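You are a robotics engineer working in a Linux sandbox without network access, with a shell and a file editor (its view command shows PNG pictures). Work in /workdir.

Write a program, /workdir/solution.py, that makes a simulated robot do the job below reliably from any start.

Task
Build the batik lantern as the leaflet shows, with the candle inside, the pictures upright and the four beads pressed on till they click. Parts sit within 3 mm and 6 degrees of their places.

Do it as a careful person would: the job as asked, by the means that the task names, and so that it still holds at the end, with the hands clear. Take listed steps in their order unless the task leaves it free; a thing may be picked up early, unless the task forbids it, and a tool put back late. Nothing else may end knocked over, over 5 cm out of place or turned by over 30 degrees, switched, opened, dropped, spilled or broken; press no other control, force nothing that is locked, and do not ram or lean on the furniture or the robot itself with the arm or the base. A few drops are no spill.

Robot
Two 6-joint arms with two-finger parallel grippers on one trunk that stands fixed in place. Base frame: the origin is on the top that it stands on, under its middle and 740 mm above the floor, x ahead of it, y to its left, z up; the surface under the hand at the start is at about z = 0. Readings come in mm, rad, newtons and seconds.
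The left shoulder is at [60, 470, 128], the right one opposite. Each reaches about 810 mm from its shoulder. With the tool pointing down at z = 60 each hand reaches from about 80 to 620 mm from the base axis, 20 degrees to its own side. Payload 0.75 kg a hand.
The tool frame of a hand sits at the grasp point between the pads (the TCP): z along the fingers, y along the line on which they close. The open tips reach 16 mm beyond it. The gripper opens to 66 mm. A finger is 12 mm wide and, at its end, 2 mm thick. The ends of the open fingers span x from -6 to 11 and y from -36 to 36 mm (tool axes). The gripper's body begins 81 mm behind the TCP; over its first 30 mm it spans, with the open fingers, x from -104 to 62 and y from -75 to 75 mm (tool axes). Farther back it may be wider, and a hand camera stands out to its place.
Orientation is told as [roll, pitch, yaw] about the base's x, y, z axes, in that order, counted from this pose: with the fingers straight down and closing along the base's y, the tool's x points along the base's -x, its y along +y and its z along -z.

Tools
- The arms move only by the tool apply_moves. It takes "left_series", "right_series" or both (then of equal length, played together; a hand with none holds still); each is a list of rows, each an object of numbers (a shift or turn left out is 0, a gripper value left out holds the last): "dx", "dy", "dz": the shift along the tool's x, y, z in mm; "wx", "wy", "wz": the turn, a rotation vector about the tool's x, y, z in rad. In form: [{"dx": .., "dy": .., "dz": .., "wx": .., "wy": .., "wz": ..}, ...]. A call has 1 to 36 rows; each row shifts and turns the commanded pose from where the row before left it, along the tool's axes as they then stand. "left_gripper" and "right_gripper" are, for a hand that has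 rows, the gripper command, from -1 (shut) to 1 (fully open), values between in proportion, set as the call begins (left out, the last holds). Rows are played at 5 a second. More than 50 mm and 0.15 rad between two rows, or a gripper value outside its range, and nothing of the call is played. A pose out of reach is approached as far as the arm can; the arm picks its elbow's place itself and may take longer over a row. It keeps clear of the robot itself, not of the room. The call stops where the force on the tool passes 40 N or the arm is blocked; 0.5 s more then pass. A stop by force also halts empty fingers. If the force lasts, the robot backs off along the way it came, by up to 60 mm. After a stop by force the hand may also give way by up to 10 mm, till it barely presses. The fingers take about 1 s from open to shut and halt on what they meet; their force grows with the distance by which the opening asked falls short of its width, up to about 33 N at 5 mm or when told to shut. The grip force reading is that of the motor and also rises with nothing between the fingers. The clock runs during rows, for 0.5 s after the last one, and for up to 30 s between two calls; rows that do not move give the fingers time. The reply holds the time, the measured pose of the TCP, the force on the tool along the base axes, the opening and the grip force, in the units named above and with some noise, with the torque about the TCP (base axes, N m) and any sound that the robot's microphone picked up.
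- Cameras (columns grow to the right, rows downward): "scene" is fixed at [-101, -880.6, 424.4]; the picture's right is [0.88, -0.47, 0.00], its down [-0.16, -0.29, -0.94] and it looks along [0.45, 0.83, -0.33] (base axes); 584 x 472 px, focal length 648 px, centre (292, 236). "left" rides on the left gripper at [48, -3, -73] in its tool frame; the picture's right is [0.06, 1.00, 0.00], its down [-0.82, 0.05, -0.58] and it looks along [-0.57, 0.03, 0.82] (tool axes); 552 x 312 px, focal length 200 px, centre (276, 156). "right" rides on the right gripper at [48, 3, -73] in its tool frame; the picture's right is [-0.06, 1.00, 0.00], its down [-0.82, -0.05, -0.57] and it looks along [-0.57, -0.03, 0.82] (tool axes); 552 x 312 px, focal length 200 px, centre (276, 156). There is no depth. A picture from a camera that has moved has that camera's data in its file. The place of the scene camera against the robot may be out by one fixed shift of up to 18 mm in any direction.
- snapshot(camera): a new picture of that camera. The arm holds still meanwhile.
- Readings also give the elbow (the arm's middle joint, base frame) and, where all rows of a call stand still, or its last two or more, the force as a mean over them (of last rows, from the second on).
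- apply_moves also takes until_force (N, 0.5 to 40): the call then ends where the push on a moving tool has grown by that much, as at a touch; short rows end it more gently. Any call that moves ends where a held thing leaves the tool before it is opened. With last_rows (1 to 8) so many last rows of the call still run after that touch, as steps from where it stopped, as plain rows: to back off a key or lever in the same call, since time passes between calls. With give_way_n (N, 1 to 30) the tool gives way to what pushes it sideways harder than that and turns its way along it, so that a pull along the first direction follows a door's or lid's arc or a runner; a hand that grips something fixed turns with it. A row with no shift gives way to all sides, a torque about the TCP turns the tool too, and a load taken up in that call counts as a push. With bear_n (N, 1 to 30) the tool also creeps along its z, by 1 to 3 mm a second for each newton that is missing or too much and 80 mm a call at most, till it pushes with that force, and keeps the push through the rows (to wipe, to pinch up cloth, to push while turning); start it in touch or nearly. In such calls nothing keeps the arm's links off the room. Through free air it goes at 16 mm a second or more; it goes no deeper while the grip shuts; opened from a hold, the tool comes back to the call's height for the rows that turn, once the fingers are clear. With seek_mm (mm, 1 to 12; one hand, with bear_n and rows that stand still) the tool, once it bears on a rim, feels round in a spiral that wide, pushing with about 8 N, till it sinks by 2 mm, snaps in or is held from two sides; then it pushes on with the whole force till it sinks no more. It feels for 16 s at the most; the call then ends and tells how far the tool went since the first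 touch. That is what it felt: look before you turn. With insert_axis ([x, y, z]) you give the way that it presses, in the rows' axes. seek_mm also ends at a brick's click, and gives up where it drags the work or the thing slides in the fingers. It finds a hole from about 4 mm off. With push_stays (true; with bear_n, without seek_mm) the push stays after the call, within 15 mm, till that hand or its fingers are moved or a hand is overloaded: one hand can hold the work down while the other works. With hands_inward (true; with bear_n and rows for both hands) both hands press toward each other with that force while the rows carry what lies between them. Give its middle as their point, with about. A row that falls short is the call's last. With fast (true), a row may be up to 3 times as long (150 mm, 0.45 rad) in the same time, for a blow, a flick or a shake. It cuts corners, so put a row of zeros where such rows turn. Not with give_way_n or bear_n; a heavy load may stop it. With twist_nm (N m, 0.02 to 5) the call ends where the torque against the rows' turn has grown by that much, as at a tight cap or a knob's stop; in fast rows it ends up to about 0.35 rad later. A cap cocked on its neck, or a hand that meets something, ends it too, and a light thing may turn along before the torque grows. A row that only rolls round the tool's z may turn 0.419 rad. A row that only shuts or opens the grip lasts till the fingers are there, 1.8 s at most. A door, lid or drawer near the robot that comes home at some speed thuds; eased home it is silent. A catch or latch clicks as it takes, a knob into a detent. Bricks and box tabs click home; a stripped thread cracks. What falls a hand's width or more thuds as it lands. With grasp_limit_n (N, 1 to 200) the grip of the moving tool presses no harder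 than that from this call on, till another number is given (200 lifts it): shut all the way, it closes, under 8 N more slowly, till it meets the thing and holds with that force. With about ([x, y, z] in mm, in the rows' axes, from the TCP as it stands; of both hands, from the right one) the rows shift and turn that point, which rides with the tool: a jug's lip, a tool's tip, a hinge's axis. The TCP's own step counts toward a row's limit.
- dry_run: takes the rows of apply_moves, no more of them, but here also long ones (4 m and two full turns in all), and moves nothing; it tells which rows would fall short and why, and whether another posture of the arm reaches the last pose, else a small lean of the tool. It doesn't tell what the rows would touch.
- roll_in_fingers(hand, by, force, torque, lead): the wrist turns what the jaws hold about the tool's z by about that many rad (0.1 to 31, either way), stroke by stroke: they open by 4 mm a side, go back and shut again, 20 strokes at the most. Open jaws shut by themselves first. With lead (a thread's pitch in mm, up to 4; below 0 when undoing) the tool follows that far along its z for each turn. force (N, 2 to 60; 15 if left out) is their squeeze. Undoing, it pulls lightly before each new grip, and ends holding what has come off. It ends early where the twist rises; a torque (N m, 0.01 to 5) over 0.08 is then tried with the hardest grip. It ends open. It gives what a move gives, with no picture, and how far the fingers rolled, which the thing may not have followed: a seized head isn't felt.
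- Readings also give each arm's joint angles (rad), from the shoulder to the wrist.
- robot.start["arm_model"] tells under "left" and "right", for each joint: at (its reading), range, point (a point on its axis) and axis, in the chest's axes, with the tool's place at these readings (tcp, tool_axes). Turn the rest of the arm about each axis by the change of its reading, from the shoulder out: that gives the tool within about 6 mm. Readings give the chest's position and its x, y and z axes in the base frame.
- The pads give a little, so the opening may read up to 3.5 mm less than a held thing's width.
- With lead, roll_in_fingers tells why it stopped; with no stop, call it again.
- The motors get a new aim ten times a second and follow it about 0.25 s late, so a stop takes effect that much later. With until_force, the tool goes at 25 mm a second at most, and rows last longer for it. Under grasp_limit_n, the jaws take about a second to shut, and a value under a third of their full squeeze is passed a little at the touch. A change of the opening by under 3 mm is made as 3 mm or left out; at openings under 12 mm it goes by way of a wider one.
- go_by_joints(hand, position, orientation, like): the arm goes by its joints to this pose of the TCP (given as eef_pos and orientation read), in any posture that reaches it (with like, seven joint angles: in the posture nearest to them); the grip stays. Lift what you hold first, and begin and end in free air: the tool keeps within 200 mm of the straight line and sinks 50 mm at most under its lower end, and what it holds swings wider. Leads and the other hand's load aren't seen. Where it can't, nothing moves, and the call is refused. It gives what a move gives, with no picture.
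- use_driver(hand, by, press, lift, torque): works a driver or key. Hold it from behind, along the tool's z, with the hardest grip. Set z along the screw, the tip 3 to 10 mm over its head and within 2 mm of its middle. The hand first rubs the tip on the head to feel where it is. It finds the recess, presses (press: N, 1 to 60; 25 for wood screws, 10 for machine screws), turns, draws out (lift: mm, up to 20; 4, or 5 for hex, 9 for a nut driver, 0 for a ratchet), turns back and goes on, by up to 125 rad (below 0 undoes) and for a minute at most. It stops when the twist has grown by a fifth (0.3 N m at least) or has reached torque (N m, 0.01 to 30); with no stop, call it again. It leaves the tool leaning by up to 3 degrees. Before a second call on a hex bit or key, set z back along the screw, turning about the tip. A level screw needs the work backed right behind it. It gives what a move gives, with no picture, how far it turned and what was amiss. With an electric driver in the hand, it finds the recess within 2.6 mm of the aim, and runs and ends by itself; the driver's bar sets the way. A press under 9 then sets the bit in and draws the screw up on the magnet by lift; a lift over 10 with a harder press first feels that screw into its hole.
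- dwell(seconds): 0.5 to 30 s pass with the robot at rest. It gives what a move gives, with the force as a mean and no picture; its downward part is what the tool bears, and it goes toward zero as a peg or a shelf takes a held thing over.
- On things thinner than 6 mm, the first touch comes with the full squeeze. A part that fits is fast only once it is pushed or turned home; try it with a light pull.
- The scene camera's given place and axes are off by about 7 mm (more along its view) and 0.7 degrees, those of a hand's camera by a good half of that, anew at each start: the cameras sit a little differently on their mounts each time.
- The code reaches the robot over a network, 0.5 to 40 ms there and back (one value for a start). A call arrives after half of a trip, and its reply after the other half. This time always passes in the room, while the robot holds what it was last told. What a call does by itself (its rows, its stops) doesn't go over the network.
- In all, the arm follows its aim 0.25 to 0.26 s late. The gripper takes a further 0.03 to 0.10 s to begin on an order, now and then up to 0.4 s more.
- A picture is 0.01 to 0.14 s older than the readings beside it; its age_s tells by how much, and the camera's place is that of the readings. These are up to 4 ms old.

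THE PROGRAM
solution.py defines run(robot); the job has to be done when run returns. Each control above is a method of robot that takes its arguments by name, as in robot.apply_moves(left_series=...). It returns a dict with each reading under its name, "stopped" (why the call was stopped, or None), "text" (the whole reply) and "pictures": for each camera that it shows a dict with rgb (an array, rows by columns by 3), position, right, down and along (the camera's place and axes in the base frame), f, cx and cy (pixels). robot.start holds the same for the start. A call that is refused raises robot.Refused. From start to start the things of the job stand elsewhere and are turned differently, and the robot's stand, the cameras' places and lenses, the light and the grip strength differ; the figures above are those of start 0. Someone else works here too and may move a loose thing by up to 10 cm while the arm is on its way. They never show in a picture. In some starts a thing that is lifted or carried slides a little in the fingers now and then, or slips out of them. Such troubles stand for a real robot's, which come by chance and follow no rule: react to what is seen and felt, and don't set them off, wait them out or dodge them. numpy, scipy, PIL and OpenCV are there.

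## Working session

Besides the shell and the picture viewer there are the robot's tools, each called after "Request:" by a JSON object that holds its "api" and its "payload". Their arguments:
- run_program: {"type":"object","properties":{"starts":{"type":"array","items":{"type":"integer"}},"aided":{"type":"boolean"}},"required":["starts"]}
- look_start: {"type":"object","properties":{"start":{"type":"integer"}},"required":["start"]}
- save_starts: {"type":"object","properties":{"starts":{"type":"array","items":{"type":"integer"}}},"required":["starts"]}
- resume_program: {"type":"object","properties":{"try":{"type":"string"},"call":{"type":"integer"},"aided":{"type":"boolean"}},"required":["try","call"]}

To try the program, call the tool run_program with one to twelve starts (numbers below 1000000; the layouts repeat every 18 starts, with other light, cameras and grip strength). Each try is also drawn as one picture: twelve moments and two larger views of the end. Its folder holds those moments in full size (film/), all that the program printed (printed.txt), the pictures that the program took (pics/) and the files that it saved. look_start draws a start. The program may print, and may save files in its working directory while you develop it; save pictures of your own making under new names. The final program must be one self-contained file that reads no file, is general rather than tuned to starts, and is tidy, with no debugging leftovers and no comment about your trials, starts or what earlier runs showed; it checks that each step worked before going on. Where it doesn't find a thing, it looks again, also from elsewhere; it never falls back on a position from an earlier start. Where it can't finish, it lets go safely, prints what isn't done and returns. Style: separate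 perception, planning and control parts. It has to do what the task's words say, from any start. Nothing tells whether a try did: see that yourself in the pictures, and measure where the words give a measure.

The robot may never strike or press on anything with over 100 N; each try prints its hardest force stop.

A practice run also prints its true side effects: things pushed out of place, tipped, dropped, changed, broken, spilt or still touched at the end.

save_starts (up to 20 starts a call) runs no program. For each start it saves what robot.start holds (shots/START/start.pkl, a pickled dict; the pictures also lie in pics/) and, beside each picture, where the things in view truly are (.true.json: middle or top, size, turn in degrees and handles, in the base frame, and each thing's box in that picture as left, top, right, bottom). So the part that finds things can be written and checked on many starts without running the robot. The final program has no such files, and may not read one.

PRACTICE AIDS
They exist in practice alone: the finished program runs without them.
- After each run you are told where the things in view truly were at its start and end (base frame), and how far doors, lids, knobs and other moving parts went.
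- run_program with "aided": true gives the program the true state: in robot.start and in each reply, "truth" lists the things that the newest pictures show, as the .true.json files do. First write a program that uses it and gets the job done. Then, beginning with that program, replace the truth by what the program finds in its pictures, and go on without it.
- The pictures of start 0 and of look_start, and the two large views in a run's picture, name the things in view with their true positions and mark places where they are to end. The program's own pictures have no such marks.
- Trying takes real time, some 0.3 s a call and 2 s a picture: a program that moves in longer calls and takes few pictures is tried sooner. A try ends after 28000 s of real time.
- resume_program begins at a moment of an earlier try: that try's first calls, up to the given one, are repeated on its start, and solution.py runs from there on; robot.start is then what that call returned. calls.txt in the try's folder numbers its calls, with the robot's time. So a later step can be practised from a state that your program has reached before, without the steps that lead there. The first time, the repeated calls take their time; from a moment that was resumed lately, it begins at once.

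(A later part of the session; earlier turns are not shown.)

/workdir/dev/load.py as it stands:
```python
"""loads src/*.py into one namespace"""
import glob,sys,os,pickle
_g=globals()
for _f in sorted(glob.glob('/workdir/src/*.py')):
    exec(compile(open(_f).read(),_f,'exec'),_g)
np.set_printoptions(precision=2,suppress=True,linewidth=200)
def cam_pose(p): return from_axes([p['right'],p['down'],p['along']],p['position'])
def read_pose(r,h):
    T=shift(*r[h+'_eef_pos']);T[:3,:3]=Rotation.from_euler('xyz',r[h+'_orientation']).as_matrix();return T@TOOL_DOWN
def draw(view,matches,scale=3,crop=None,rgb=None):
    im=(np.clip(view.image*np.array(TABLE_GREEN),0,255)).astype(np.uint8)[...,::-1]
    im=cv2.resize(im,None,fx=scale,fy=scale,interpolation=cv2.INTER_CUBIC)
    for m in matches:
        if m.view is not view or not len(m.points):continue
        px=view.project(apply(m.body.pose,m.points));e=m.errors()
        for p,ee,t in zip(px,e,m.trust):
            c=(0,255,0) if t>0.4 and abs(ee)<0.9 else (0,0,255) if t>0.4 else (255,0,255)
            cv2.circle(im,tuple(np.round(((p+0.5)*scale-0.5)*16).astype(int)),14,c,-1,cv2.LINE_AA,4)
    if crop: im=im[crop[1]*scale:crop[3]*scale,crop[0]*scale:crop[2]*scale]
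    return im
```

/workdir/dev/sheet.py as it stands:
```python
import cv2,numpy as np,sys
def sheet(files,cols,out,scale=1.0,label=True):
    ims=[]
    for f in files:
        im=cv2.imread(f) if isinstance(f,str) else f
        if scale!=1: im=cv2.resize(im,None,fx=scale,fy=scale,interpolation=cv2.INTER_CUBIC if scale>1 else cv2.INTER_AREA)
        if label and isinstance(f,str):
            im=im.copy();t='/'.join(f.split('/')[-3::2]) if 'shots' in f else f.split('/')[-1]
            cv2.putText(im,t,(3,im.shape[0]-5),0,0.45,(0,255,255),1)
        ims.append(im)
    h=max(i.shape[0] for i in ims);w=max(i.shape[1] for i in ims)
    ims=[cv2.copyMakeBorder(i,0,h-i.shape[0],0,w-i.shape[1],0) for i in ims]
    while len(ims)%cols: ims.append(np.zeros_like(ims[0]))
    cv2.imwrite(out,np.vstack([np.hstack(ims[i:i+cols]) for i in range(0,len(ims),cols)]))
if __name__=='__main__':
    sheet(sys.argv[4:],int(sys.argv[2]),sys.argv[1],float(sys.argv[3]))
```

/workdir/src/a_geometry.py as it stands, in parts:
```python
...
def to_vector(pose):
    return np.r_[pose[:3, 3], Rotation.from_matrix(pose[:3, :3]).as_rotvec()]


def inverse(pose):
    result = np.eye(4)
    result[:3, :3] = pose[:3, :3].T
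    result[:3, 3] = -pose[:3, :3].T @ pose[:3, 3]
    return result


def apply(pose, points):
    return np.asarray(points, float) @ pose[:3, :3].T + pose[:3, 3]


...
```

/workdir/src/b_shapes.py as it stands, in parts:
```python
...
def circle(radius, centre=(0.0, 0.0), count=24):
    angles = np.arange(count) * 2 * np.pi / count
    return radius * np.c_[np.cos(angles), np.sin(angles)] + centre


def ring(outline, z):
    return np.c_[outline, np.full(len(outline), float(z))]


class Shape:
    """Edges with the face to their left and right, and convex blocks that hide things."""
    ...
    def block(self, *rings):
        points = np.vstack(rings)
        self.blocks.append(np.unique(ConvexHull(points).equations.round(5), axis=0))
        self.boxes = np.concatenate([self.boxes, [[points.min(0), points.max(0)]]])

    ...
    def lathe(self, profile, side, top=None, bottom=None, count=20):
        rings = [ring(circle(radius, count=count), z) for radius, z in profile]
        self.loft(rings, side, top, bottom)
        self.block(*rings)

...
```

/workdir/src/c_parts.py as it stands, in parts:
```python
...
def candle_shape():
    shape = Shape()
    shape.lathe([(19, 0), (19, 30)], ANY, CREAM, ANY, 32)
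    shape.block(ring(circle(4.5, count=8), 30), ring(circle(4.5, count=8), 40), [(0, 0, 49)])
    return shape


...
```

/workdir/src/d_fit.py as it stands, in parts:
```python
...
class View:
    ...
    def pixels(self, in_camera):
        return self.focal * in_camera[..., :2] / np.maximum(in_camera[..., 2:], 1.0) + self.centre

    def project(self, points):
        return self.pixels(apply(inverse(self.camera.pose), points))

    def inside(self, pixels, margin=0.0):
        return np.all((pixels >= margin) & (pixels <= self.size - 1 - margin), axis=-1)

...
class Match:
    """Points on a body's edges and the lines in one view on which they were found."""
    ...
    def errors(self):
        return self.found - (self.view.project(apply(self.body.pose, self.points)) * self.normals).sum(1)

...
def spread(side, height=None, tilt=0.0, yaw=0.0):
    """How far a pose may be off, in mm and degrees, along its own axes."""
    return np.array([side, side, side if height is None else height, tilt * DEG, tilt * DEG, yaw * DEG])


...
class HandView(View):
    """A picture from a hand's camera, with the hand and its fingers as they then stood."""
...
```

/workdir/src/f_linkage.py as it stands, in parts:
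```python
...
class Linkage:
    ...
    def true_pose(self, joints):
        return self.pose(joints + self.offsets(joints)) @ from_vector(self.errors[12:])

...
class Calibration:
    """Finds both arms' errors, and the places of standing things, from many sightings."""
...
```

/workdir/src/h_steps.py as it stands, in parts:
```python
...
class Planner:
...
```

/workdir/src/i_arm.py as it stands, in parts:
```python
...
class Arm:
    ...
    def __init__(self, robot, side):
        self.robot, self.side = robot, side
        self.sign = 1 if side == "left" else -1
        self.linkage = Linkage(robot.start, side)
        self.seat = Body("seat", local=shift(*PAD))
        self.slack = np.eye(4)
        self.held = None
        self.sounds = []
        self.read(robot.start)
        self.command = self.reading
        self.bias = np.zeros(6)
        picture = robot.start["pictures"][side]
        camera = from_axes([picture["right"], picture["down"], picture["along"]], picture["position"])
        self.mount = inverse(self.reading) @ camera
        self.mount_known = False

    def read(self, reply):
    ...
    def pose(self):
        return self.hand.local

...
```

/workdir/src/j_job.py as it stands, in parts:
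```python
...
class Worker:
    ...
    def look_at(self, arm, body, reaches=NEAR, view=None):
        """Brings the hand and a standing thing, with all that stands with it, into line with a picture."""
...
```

```bash
cd /workdir; grep -v "    look" runs/026_start1/trace.txt | cut -c1-330
```

```text
49 SURVEY missing [] ['leaflet'] [('base', [207.0, -7.0], 'err[-1, 3, 0] tilt0'), ('roof', [105.0, -214.0], 'err[-1, 3, 0] tilt0'), ('post rack', [320.0, 188.0], ''), ('pane rack', [314.0, -302.0], 'err[-1, 2, 0] tilt0'), ('candle', [411.0, 288.0], 'err[0, 3, 0] tilt0'), ('bead', [387.0, -95.0], 'err[0, 2, 0] tilt0'), ('bead', [
49 STATION [200.0, -48.0, 0.0, 0.0, 0.0, 0.0]
49 TAKE base left cost 0.3 tilt 0 [207.0, -7.0] -> [200.0, -48.0]
65   taken [3.5, 0.0, 12.0, 0.0, -0.0, 0.0] 41.9
67     seat [3.7, -0.2, 14.8, 0.3, 0.1, -0.1] q 0.98 n 400 err[-2, 2, 0] tilt0
70    LOWER base h -0.4 free 2.5 [(-1.9, 0.3, 2.3, 0.9), (-0.6, 1.0, -0.4, 9.9)]
74 TAKE candle left cost 1.1 tilt 0 [411.0, 288.0] -> [201.0, -47.0]
83   taken [3.6, 0.0, 11.8, 0.0, 0.2, 0.0] 36.2
85     seat [1.7, 0.1, 17.3, -0.0, 3.2, -0.3] q 0.83 n 127 err[0, 0, -3] tilt1
91    aligned 5 [0.1, -0.2, -0.5, 0.0, -0.1, -0.0]
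96    LOWER candle h -2.9 free 2.5 [(-0.1, -1.2, 8.3, 1.8), (0.2, 0.2, 2.9, 2.3), (0.3, -0.2, 1.5, 2.3), (0.6, -0.3, -2.1, 2.1), (0.6, -0.6, -2.9, 9.0)]
100 TAKE post left cost 0.5 tilt 8 [320.0, 216.0] -> [159.0, -89.0]
109   taken [4.2, 0.0, 12.0, 0.0, -0.1, 0.0] 19.1
111     seat [4.1, -0.0, 11.8, -0.6, -0.5, -0.3] q 0.78 n 346 err[-2, 2, 0] tilt1
116    aligned 4 [0.4, -0.5, 1.8, -0.2, -0.3, -0.1]
117    LOWER post h 11.6 free 2.5 [(1.1, 0.3, 11.6, 7.5)]
119     seat [4.1, -0.1, 11.8, -0.3, -0.0, -0.1] q 0.79 n 347 err[-2, 2, 0] tilt0
124    aligned 4 [0.2, 0.1, 0.7, 0.1, 0.2, 0.3]
131    LOWER post h -0.4 free 2.5 [(-0.1, -0.4, 13.6, 1.8), (-0.0, -0.5, 6.2, 0.7), (0.1, -0.2, 2.0, 0.9), (0.2, -1.0, 1.3, 1.2), (0.3, -1.2, 0.8, 0.3), (1.2, -1.4, -0.2, 1.5), (1.1, -2.1, -0.4, 10.9)]
135 TAKE post left cost 0.5 tilt 15 [318.0, 271.0] -> [245.0, -87.0]
146   taken [3.7, 0.0, 11.9, 0.0, -0.2, 0.0] 19.3
149     seat [3.5, -0.0, 12.3, -0.1, -0.5, -0.1] q 0.85 n 373 err[-2, 2, 0] tilt1
158    aligned 8 [-0.0, 0.2, 1.6, -0.1, 0.3, -0.0]
164    LOWER post h -0.4 free 2.5 [(0.5, 0.4, 11.7, 5.2), (-0.2, 0.0, 6.8, 2.5), (0.0, -0.3, 4.8, 2.6), (0.2, -0.5, 1.4, 2.4), (-0.5, -1.0, -0.3, 6.7), (-0.9, -1.1, -0.4, 7.8)]
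168 TAKE post left cost 0.3 tilt 0 [324.0, 105.0] -> [245.0, -6.0]
178   taken [3.7, 0.0, 11.7, 0.0, -0.0, 0.0] 19.1
180     seat [3.6, 0.1, 11.3, -0.2, -0.2, -0.1] q 0.71 n 237 err[-1, 1, 0] tilt0
183    aligned 2 [0.6, 0.2, 1.3, 0.1, 0.0, -0.2]
188    LOWER post h -0.4 free 2.5 [(0.1, -0.0, 9.7, 2.9), (0.3, 0.0, 4.8, 2.6), (0.2, 0.2, 1.6, 2.4), (0.1, -0.3, -0.3, 5.1), (-0.2, 0.5, -0.4, 14.6)]
192 TAKE post left cost 0.3 tilt 0 [321.0, 161.0] -> [161.0, -7.0]
201   taken [3.8, 0.0, 12.8, 0.0, 0.1, 0.0] 19.3
203     seat [4.1, 0.1, 12.0, -0.3, -0.5, 0.0] q 0.71 n 233 err[-1, 2, 0] tilt0
206    aligned 2 [0.2, 0.1, 0.0, 0.2, -0.0, -0.1]
213    LOWER post h -0.2 free 2.5 [(0.7, -0.2, 9.4, 2.5), (1.0, -0.2, 4.0, 2.1), (1.0, -0.1, 3.7, 0.8), (1.4, -0.0, 3.4, 0.9), (2.1, 0.2, 2.9, 1.4), (2.1, -0.0, -0.1, 5.3), (2.1, -0.0, -0.2, 9.9)]
217 TAKE flower pane right cost 0.4 tilt 6 [301.0, -247.0] -> [206.0, -93.0]
229   taken [3.4, 0.0, 11.6, 0.0, 0.1, 0.0] 2.9
232     seat [3.7, 0.0, 11.6, 0.1, 0.3, 0.1] q 0.93 n 119 err[-2, 2, 1] tilt1
246    aligned 13 [-0.1, -0.1, 0.0, -0.3, 0.1, 0.2]
256    LOWER flower pane h 0.9 free 2.5 [(0.3, 0.3, 100.2, 2.3), (0.7, 0.8, 96.0, 2.6), (0.3, -0.1, 83.4, 2.3), (-0.1, 0.4, 67.3, 2.4), (0.0, 0.5, 53.5, 2.2), (-0.0, 0.8, 39.7, 2.2), (0.5, 0.4, 27.4, 2.0), (0.3, 0.3, 12.1, 1.5), (-0.1, 0.2, 2.4, 2.1), (0.6, 1.3, 0.9, 9.2)]
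260 TAKE flower pane right cost 0.5 tilt 6 [327.0, -358.0] -> [204.0, -9.0]
270   taken [3.7, 0.0, 12.1, 0.0, -0.1, 0.0] 2.9
273     seat [4.2, 0.0, 11.9, 0.1, -0.2, 0.1] q 0.90 n 118 err[-1, 2, 1] tilt1
281    aligned 7 [-0.5, -0.2, -0.9, -0.2, -0.0, 0.1]
291    LOWER flower pane h 1.3 free 3.9 [(-0.9, -0.4, 101.5, 3.4), (-0.9, -0.7, 94.6, 3.2), (-1.2, -1.0, 80.8, 2.7), (-1.1, -0.8, 66.8, 2.5), (-0.5, 0.4, 54.5, 1.8), (-0.8, 0.1, 39.2, 1.4), (-0.5, 1.1, 25.0, 2.2), (-0.9, 0.7, 12.2, 2.3), (-0.8, 1.0, 1.6, 4.2), (-1.1, 2.7, 1.3, 10.7)]
295 TAKE fish pane right cost 0.4 tilt 6 [354.0, -262.0] -> [248.0, -50.0]
308   taken [4.3, 0.0, 12.4, 0.0, 0.3, 0.0] 2.9
310     seat [4.7, 0.0, 12.4, 0.1, 0.2, 0.1] q 0.93 n 119 err[-1, 1, 0] tilt1
315    aligned 4 [-0.4, -0.2, -0.4, 0.0, 0.1, 0.2]
326    LOWER fish pane h 1.5 free 2.5 [(-0.1, -0.4, 103.0, 2.7), (-0.5, -0.2, 95.2, 2.5), (-0.6, 0.0, 80.1, 2.0), (-0.2, -0.6, 66.8, 2.0), (0.5, 0.5, 53.4, 2.7), (0.2, -0.6, 38.8, 1.9), (0.2, -0.2, 25.6, 2.3), (-0.8, -0.0, 11.0, 2.0), (-0.6, -0.2, 1.7, 3.9), (-0.1, -1.6, 1.6, 3.7), (0.6, -1.6, 1.5, 14.9)]
330 TAKE fish pane right cost 0.4 tilt 6 [275.0, -343.0] -> [163.0, -52.0]
339   taken [3.8, 0.0, 12.1, 0.0, 0.1, 0.0] 2.9
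341     seat [3.8, 0.1, 10.7, -0.0, 0.2, 0.1] q 0.86 n 120 err[-1, 2, 1] tilt1
346    aligned 4 [-0.3, 0.1, -0.5, -0.2, 0.3, 0.0]
359    LOWER fish pane h 1.4 free 2.6 [(-0.7, 0.3, 100.8, 2.4), (-0.4, -0.1, 97.4, 2.4), (0.1, -0.5, 92.9, 2.5), (0.3, -0.2, 79.2, 2.6), (-0.3, -0.0, 65.0, 1.8), (-0.2, -0.3, 54.2, 1.4), (0.5, -0.1, 49.8, 2.4), (-0.5, -0.1, 36.1, 2.2), (0.0, -0.6, 21.9, 2.2), (0.3, -0.6, 6.8, 2.5), (0.2, -0.4, 3.3, 1.2), (0.4, -0.4, 2.7, 1.2), (
363 TAKE roof right cost 0.3 tilt 0 [105.0, -214.0] -> [206.0, -49.0]
372   taken [4.0, 0.0, 11.6, 0.0, 0.0, 0.0] 18.7
374     seat [4.0, 0.1, 11.6, 0.1, 0.3, 0.1] q 0.95 n 394 err[0, 2, 0] tilt1
377    aligned 1 [-0.1, 0.1, -1.3, -0.2, 0.2, -0.2]
382    LOWER roof h -0.6 free 2.5 [(0.4, 0.1, 13.8, 1.1), (0.3, 0.2, 10.1, 1.7), (0.1, 0.7, 1.8, 1.8), (0.1, 0.8, -0.3, 4.0), (-0.1, 2.2, -0.6, 12.8)]
386 TAKE bead right cost 0.9 tilt 0 [387.0, -95.0] -> [165.0, -93.0]
389 TROUBLE load.Lost: the bead is not where it was
435 SURVEY missing [] ['leaflet'] [('base', [206.0, -50.0], 'err[0, 2, 0] tilt0'), ('post rack', [322.0, 188.0], ''), ('pane rack', [314.0, -302.0], 'err[-1, 2, 0] tilt0'), ('bead', [260.0, 96.0], 'err[0, 2, 0] tilt0'), ('bead', [458.0, -35.0], 'err[-1, 1, 0] tilt0'), ('bead', [203.0, 288.0], 'err[1, 2, 0] tilt0'), ('bead', [355
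435 TAKE bead right cost 0.9 tilt 0 [355.0, -49.0] -> [165.0, -93.0]
446   taken [3.7, 0.0, 12.2, 0.0, 0.0, 0.0] 18.7
448     seat [3.5, -0.1, 12.2, 0.0, 0.0, 0.0] q 0.54 n 38 err[-1, 3, -2] tilt0
453    aligned 4 [0.4, 0.1, -0.0, 0.2, 0.0, -0.5]
457    LOWER bead h -0.9 free 2.5 [(0.9, 0.0, 7.5, 2.5), (0.5, 0.1, 1.6, 2.2), (1.1, 0.2, -0.9, 4.5), (2.5, 0.3, -0.9, 14.1)]
471 HEARD snap
473   PRESS True [(0.4, -2.59), (-0.12, 2.09), (0.46, 1.58), (-0.02, 2.58), (-0.09, 5.58), (0.24, 14.77), (0.16, 17.99), (0.12, 20.41), (0.16, 23.28), (0.1, 4.15), (0.14, -3.03)]
473 TAKE bead right cost 1.3 tilt 12 [458.0, -35.0] -> [249.0, -90.0]
487   taken [4.7, 0.0, 13.4, 0.0, 0.2, 0.0] 18.4
489     seat [5.3, 0.2, 13.4, -0.0, 0.2, 0.0] q 0.57 n 41 err[-1, 1, 0] tilt1
492    aligned 2 [-0.1, -0.3, -0.5, -0.1, 0.0, 0.3]
496    LOWER bead h 0.4 free 2.5 [(0.3, -0.9, 6.8, 2.9), (0.3, -1.3, 3.3, 2.1), (0.2, -1.0, 1.6, 2.3), (2.5, -1.5, 0.4, 8.6)]
500 TAKE bead left cost 1.2 tilt 0 [260.0, 96.0] -> [246.0, -6.0]
511   taken [3.2, 0.0, 11.9, 0.0, 0.0, 0.0] 18.9
514     seat [3.4, -0.1, 11.9, 0.0, 0.0, -0.0] q 0.45 n 39 err[-2, 0, -2] tilt0
520    aligned 5 [-0.3, 0.2, 0.4, 0.0, 0.1, -0.1]
525    LOWER bead h -1.1 free 2.5 [(-0.7, 0.7, 7.9, 2.5), (-0.1, 0.7, 2.9, 2.3), (-0.1, 0.9, -0.8, 2.5), (0.2, 1.0, -0.8, 3.6), (1.3, 1.7, -1.1, 12.8)]
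544 HEARD snap
546   PRESS True [(2.89, 0.13), (3.15, 0.06), (3.76, 0.15), (13.33, 0.09), (15.88, 0.21), (17.94, 0.32), (19.38, -0.02), (21.14, 0.09), (21.93, -0.05), (23.65, 0.12), (4.3, 0.0), (-3.86, 0.22)]
546 TAKE bead left cost 0.9 tilt 0 [203.0, 288.0] -> [161.0, -10.0]
555   taken [4.1, 0.0, 11.9, 0.0, 0.2, 0.0] 18.7
557     seat [3.9, 0.1, 11.9, 0.0, 0.2, 0.0] q 0.50 n 38 err[0, 1, -2] tilt1
562    aligned 4 [0.0, -0.3, 1.4, -0.0, -0.1, 0.4]
570 HEARD snap
570    LOWER bead h -2.8 free 2.5 [(1.9, -0.8, 12.4, 2.0), (2.3, -1.6, 11.1, 2.5), (2.2, -1.5, 9.4, 2.4), (2.0, -1.2, 7.0, 2.0), (2.8, -0.5, 0.5, 1.0), (2.3, -0.4, -1.0, 2.0), (1.4, -0.5, -1.0, 2.4), (3.2, -0.5, -2.8, 12.0)]
577 END [] cpu 87 wall 931
```

View /workdir/runs/026_start1/film.png

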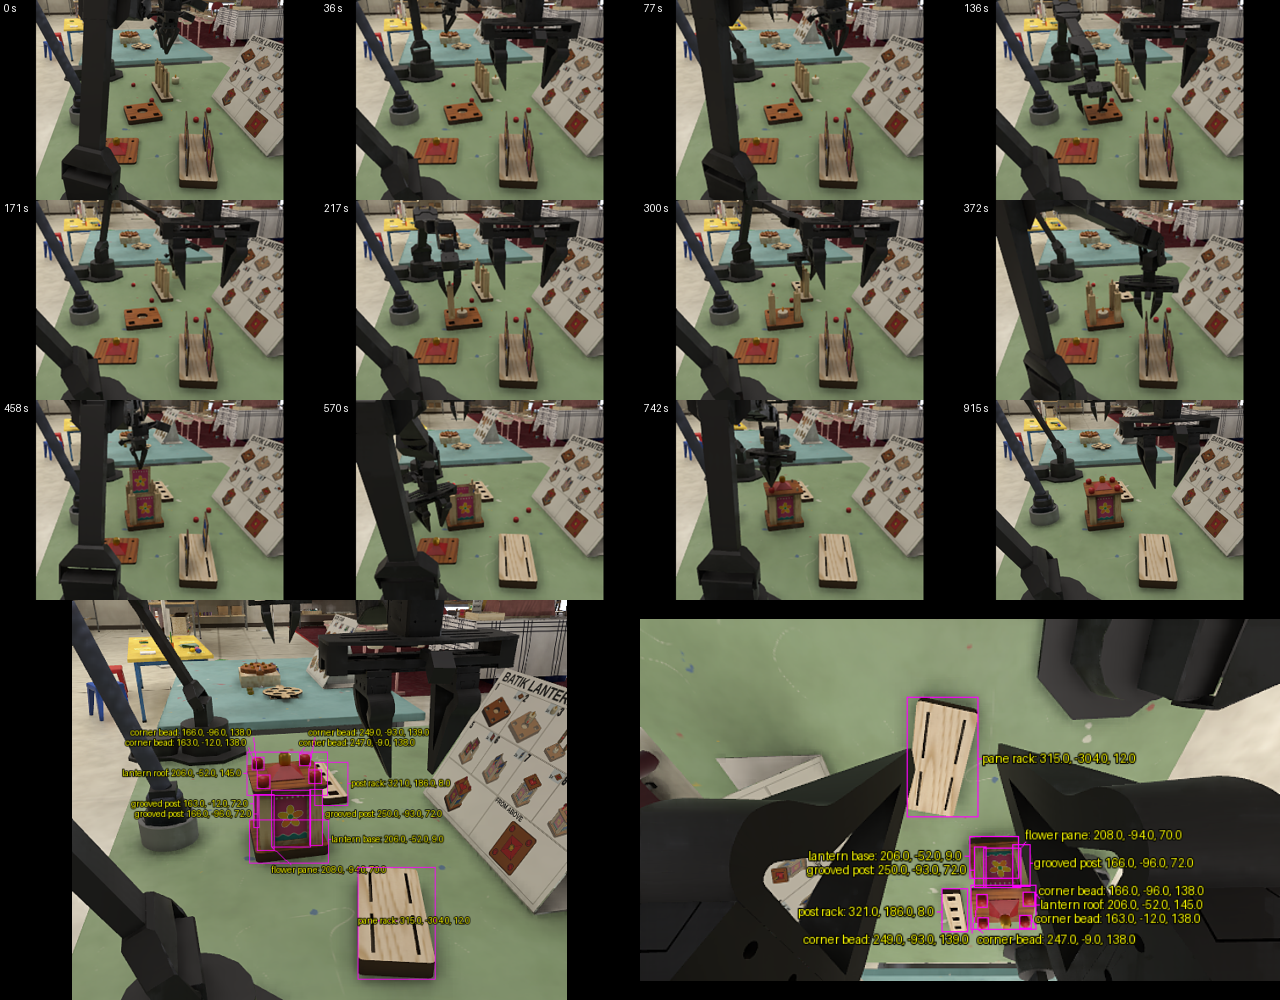

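```bash
cd /workdir && cat > dev/off.py <<'E'
"""offline access to traced runs"""
from load import *
import io
from sheet import sheet
def V(T,d=1):
    v=to_vector(T);return np.r_[v[:3],v[3:]/DEG].round(d).tolist()
class Run:
    def __init__(s,name):
        s.name=name;s.L=pickle.load(open(f'/workdir/runs/{name}/log.pkl','rb'));s.S=pickle.load(open(f'/workdir/runs/{name}/states.pkl','rb'))
    def rgb(s,n):
        p=next(iter(s.L[n][2]['pictures'].values()));return cv2.imdecode(p['rgb'],1)
    def at(s,n):
        """worker, arm and view as they were just after picture n"""
        n=max(k for k in s.S if k<=n)
        class Un(pickle.Unpickler):
            def persistent_load(u,k):return SHAPES.get(k)
        arms,B,seats=Un(io.BytesIO(s.S[n])).load();side=s.L[n][1]['camera'];a=arms[side=='right']
        B.calibration=Calibration([k.linkage for k in arms])
        W=Worker.__new__(Worker);W.arms,W.bench,W.seats=arms,B,seats;W.planner=Planner(arms,B)
        v=HandView({**s.L[n][2]['pictures'][side],'rgb':s.rgb(n)},a.linkage,a.joints,a.hand,a.mount,a.opening);v.n=n;v.truth=s.L[n][2].get('truth',[]);a.look=lambda:v
        return W,a,v
def overlay(W,v,bodies,scale=2,crop=None,around=None,half=60):
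    ms=[Match(v,b,[*W.bench.things,*v.fingers],2) for b in bodies]
    if around is not None:
        c=v.project(np.array(around,float)).round().astype(int);c=np.clip(c,half,v.size-half);crop=(c[0]-half,c[1]-half,c[0]+half,c[1]+half)
    im=draw(v,ms,scale,crop).copy();cv2.putText(im,str(v.n),(3,14),0,.5,(0,255,255),1);return im
if __name__=='__main__':
    r=Run(sys.argv[1]);ims=[]
    for n in map(int,sys.argv[2:]):
        W,a,v=r.at(n);ims.append(overlay(W,v,W.bench.things,1.4 if False else 2))
    sheet(ims,2,'/workdir/v/a.png',0.7)
E
grep -n "" runs/026_start6/trace.txt | sed -n 1,50p | cut -c1-260; cd dev; cat > t22.py <<'E'
from off import *
ims=[]
for name in('026_start1','026_start6'):
    r=Run(name);T=open(f'../runs/{name}/trace.txt').read().split('\n');n0=int([l for l in T if 'TAKE candle' in l][0].split()[0])
    ns=[n for n in r.S if n>n0];n1=int([l for l in T if 'LOWER candle' in l][0].split()[0])
    for n in ns[:3]+[[n for n in ns if n>n1][0]]:
        W,a,v=r.at(n);c=W.bench.one('candle')
        ims.append(overlay(W,v,[],3,around=apply(c.pose,(0,0,25)),half=60));ims.append(overlay(W,v,[c],3,around=apply(c.pose,(0,0,25)),half=60))
sheet(ims,4,'../v/a.png')
E
python t22.py
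```

```text
1:49 SURVEY missing [] ['leaflet'] [('base', [139.0, -113.0], 'err[2, -2, 0] tilt0'), ('roof', [232.0, -294.0], 'err[2, -2, 0] tilt0'), ('post rack', [332.0, 177.0], ''), ('pane rack', [406.0, -355.0], 'err[1, -2, 0] tilt0'), ('candle', [362.0, -162.0], 'err[2
2:49 STATION [200.0, -48.0, 0.0, 0.0, 0.0, 0.0]
3:49 TAKE bead left cost 0.5 tilt 0 [216.0, 62.0] -> [225.0, 125.0]
4:52     look bead q 0.87 0.87 n 43 moved [0.4, 0.0, -0.8, -0.0, -0.1, 0.0] err[2, -2, 0] tilt0
5:55     look bead q 0.62 0.62 n 48 moved [0.7, -0.1, -0.9, 0.0, -0.0, -0.0] err[1, -2, 0] tilt0
6:59   taken [2.9, 0.0, 12.2, 0.0, -0.1, 0.0] 18.8
7:61     seat [2.5, 0.1, 12.1, 0.0, -12.1, 0.0] q 0.59 n 38 err[1, -2, -2] tilt0
8:65    LOWER bead h -2.5 free 2.5 [(-0.5, -0.9, 2.8, 2.3), (-1.1, -0.6, -1.6, 6.3), (-1.9, 0.0, -2.5, 7.8)]
9:69     look bead q 0.87 0.87 n 41 moved [-1.4, -0.3, -0.7, -0.0, -0.1, 0.0] err[2, -2, 0] tilt0
10:69 TAKE bead right cost 0.4 tilt 0 [290.0, -85.0] -> [375.0, -50.0]
11:74     look bead q 0.74 0.74 n 40 moved [1.1, -0.8, -1.3, 0.0, -0.1, -0.0] err[3, -3, 0] tilt0
12:78     look bead q 0.63 0.63 n 45 moved [0.0, 0.1, 0.2, -0.0, 0.0, 0.0] err[3, -3, 0] tilt0
13:82   taken [4.1, 0.0, 12.6, 0.0, 0.0, 0.0] 18.5
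14:84     seat [4.5, 0.0, 12.6, -0.0, 0.0, 0.0] q 0.46 n 31 err[2, -1, -2] tilt0
15:87    LOWER bead h -1.4 free 2.5 [(0.9, 0.4, 2.5, 2.3), (1.0, 0.2, -1.4, 7.8)]
16:91     look bead q 0.78 0.78 n 41 moved [0.5, -0.3, -2.1, -0.0, -0.1, 0.0] err[2, -1, 0] tilt0
17:91 TAKE base left cost 0.3 tilt 0 [139.0, -113.0] -> [200.0, -48.0]
18:95     look base q 0.99 0.99 n 426 moved [-0.0, -0.4, 1.2, -0.2, 0.0, 0.0] err[2, -2, 0] tilt0
19:97     look base q 0.99 0.99 n 407 moved [0.0, 0.2, 0.1, 0.1, -0.0, 0.0] err[2, -2, 0] tilt0
20:103   taken [3.4, 0.0, 11.8, 0.0, -0.1, 0.0] 42.0
21:105     seat [3.5, 0.3, 12.1, -0.0, -0.1, -0.2] q 0.98 n 363 err[2, -2, 1] tilt1
22:108    LOWER base h 1.3 free 2.5 [(0.8, 0.0, 4.4, 0.2), (1.4, 0.0, 1.3, 8.1)]
23:112     look base q 0.99 0.99 n 362 moved [0.1, -0.3, 1.2, -0.1, -0.2, -0.1] err[2, -1, 0] tilt0
24:112 TAKE candle right cost 1.1 tilt 0 [362.0, -162.0] -> [200.0, -49.0]
25:116     look candle q 0.95 0.95 n 94 moved [0.8, 0.6, -4.2, -0.2, 1.2, -0.0] err[2, 0, -1] tilt0
26:118     look candle q 0.80 0.80 n 109 moved [-0.3, 0.2, 1.4, -0.0, -1.2, 0.0] err[1, -1, 0] tilt0
27:122   taken [3.7, 0.0, 11.8, 0.0, -0.0, 0.0] 36.4
28:124     seat [3.2, 0.3, 10.6, 1.0, 0.5, -0.1] q 0.64 n 135 err[2, -2, -3] tilt0
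29:124     look base q 0.98 0.98 n 304 moved [-0.3, -0.9, 0.1, 0.0, -0.0, 0.1] err[2, -2, 0] tilt0
30:127     look base q 0.98 0.98 n 355 moved [0.3, -0.2, -0.0, -0.0, 0.1, 0.0] err[2, -2, 0] tilt0
31:127    aligned 2 [0.6, -0.2, 0.6, -0.1, -0.1, -0.1]
32:132    LOWER candle h -2.4 free 2.5 [(0.3, -0.3, 11.1, 2.0), (0.3, -0.2, 5.1, 2.0), (0.2, -0.4, 2.1, 2.6), (-0.3, -0.2, -1.7, 1.3), (0.3, 0.1, -2.4, 9.4)]
33:136     look candle q 0.30 0.85 n 388 moved [-0.6, -0.1, -0.0, -0.1, -0.0, -0.0] err[2, -3, -1] tilt0
34:136 TROUBLE load.Lost: the candle did not stay where it was put
35:182 SURVEY missing [] ['leaflet'] [('base', [200.0, -50.0], 'err[2, -1, 0] tilt0'), ('roof', [232.0, -294.0], 'err[2, -2, 0] tilt0'), ('post rack', [332.0, 177.0], ''), ('pane rack', [406.0, -355.0], 'err[1, -2, 0] tilt0'), ('bead', [347.0, -113.0], 'err[2,
36:182 TAKE candle right cost 1.9 tilt 0 [200.0, -50.0] -> [200.0, -50.0]
37:185     look candle q 0.54 0.91 n 381 moved [-0.1, 0.1, 0.0, -0.1, 0.1, 0.1] err[2, -2, -1] tilt0
38:187     look candle q 0.45 0.88 n 423 moved [0.3, 0.1, -0.0, 0.0, -0.1, -0.0] err[2, -2, -1] tilt0
39:192   taken [4.0, 0.0, 12.2, 0.0, 0.2, 0.0] 36.4
40:194     seat [3.1, -0.0, 15.4, 0.4, 2.7, -0.2] q 0.69 n 122 err[3, 0, -3] tilt0
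41:194     look base q 0.98 0.98 n 317 moved [-0.1, 0.8, 0.3, 0.0, -0.1, 0.1] err[2, -2, 0] tilt0
42:197     look base q 0.98 0.98 n 345 moved [0.2, -0.0, -0.0, 0.0, -0.0, 0.0] err[3, -2, 0] tilt0
43:197    aligned 2 [0.5, -0.0, -0.7, -0.0, 0.1, 0.2]
44:202    LOWER candle h -3.1 free 2.5 [(0.3, 0.5, 8.5, 1.6), (0.2, 0.1, 3.0, 2.3), (0.3, -0.6, 0.3, 2.2), (0.1, -0.2, -2.9, 4.2), (0.7, -0.2, -3.1, 8.2)]
45:206     look candle q 0.32 0.86 n 381 moved [-1.2, -0.3, -0.0, 0.0, 0.1, -0.0] err[2, -2, -1] tilt0
46:206 TROUBLE load.Lost: the candle did not stay where it was put
47:252 SURVEY missing [] ['leaflet'] [('base', [199.0, -51.0], 'err[2, -2, 0] tilt0'), ('roof', [232.0, -294.0], 'err[2, -2, 0] tilt0'), ('post rack', [332.0, 177.0], ''), ('pane rack', [406.0, -355.0], 'err[1, -2, 0] tilt0'), ('bead', [347.0, -113.0], 'err[2,
48:252 TAKE candle right cost 1.9 tilt 0 [200.0, -51.0] -> [199.0, -51.0]
49:255     look candle q 0.49 0.89 n 383 moved [0.4, -0.1, -0.1, 0.0, 0.0, 0.1] err[3, -1, -1] tilt0
50:257     look candle q 0.46 0.88 n 422 moved [0.1, 0.0, 0.3, -0.1, -0.0, -0.0] err[3, -1, -1] tilt0
```

View /workdir/v/a.png

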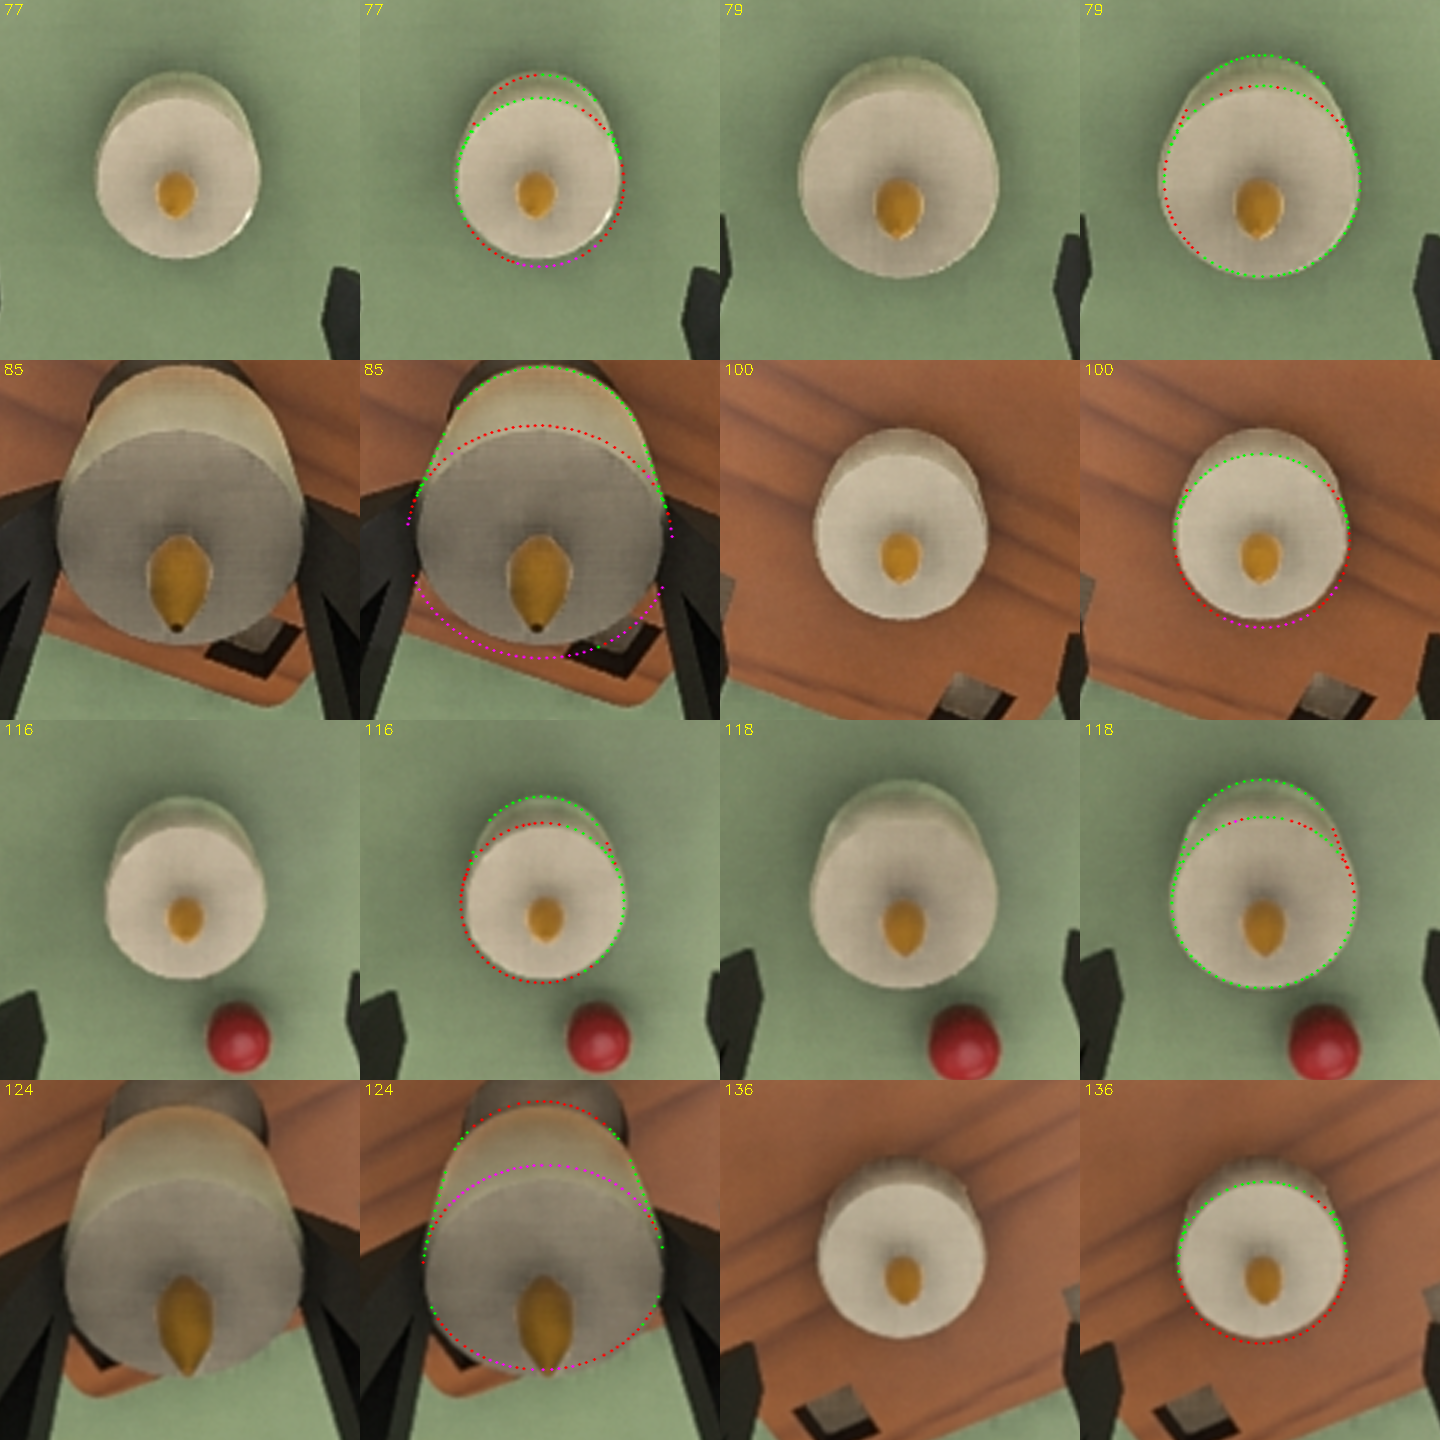

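```bash
cd /workdir/dev; cat > t23.py <<'E'
from off import *
from scipy.optimize import minimize
kind=sys.argv[1];D=[]
for name in('026_start1','026_start6'):
    r=Run(name)
    for n in r.S:
        if n<50:continue
        W,a,v=r.at(n);base=W.bench.one('base')
        if a.held and a.held.name==kind:continue
        for c in W.bench.all(kind):
            p=apply(inverse(v.camera.pose),c.place)
            if 30<p[2]<200 and v.inside(v.pixels(p),20) and len(Match(v,c,[*W.bench.things,*v.fingers],2).points)>(25 if kind=='bead' else 60):
                v.hand.local=a.linkage.true_pose(a.joints)
                if c.parent is base:
                    try:W.look_at(a,base)
                    except Lost:continue
                D.append((v,c,W.bench.things,c.local,name,n))
D=D[::max(len(D)//26,1)];print(len(D),[(d[5],d[1].parent is None) for d in D])
def mk(x):
    s=Shape()
    if kind=='candle':
        s.lathe([(x[0],0),(x[1],x[2])],ANY,CREAM,ANY,32);s.block(ring(circle(4.5, count=8), 30), ring(circle(4.5, count=8), 40), [(0, 0, 49)])
    else:s.lathe([(x[0],0),(x[1],4),(x[2],11),(x[3],15),(x[4],18)],RED,bottom=RED,count=16)
    return s
def score(x,show=False):
    s=mk(x);o=[]
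    for v,c,T,l,_,n in D:
        c.shape=s;c.local=l
        f=Fit([v],[c],{c:spread(4 if c.parent is None else 0.7,0.5)},T,(4,2));m=f.matches[0]
        o.append((m.trust*np.exp(-m.errors()**2/.7)).sum()/(len(m.points)+1))
    if show:print(np.round(o,2))
    return -np.mean(o)
x0=np.array([19,19,30.]) if kind=='candle' else np.array([8.3,9.8,10.05,8.8,4.8])
print(score(x0,1));r=minimize(score,x0,method='Nelder-Mead',options=dict(initial_simplex=np.vstack([x0,x0-0.6*np.eye(len(x0))]),maxfev=150,xatol=.03,fatol=.001));print(r.x,score(r.x,1))
E
export OMP_NUM_THREADS=1 OPENBLAS_NUM_THREADS=1; python t23.py candle > /tmp/c.txt & python t23.py bead; wait; cat /tmp/c.txt
```

```text
30 [(111, True), (116, True), (122, True), (149, True), (156, True), (389, True), (439, True), (441, True), (461, False), (476, True), (500, False), (505, True), (529, False), (549, True), (574, False), (55, True), (74, True), (91, True), (112, True), (118, True), (127, True), (185, True), (194, True), (206, True), (257, True), (266, True), (270, True), (282, True), (333, True), (345, True)]
[0.71 0.54 0.52 0.76 0.73 0.   0.66 0.65 0.68 0.73 0.68 0.73 0.7  0.78 0.71 0.58 0.71 0.72 0.69 0.78 0.66 0.77 0.77 0.75 0.75 0.67 0.64 0.77 0.76 0.65]
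-0.6752204776677487
[0.61 0.52 0.51 0.72 0.67 0.   0.7  0.65 0.87 0.72 0.79 0.83 0.84 0.88 0.79 0.86 0.84 0.92 0.65 0.72 0.64 0.72 0.7  0.69 0.68 0.69 0.65 0.73 0.69 0.66]
[ 8.6   9.5  10.09  8.81  4.43] -0.698107734880108
15 [(77, True), (79, True), (100, False), (116, True), (118, True), (136, False), (185, False), (187, False), (206, False), (255, False), (257, False), (282, False), (331, False), (333, False), (354, False)]
[0.49 0.45 0.46 0.58 0.71 0.43 0.55 0.47 0.43 0.53 0.45 0.52 0.54 0.48 0.52]
-0.5073639043901552
[0.82 0.74 0.84 0.88 0.76 0.81 0.85 0.83 0.8  0.88 0.85 0.87 0.85 0.79 0.88]
[19.03 18.25 29.09] -0.830196307355117
```

```bash
cd /workdir; sed -i 's/shape.lathe(\[(19, 0), (19, 30)\], ANY, CREAM, ANY, 32)/shape.lathe([(19, 0), (18.25, 29.1)], ANY, CREAM, ANY, 32)/' src/c_parts.py; cd dev; cat > t24.py <<'E'
from off import *
ims=[]
for name,ns in(('026_start1',[441,448,461,489,500,514,557,574]),('026_start6',[55,61,78,84])):
    r=Run(name)
    for n in ns:
        W,a,v=r.at(n);c=min(W.bench.all('bead'),key=lambda b:np.linalg.norm(b.place-a.pose[:3,3]))
        if not a.held:W.look_at(a,c)
        ims+=[overlay(W,v,k,4,around=apply(c.pose,(0,0,9)),half=30) for k in([],[c])]
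sheet(ims,6,'../v/a.png')
E
python t24.py
```

```text
(no output)
```

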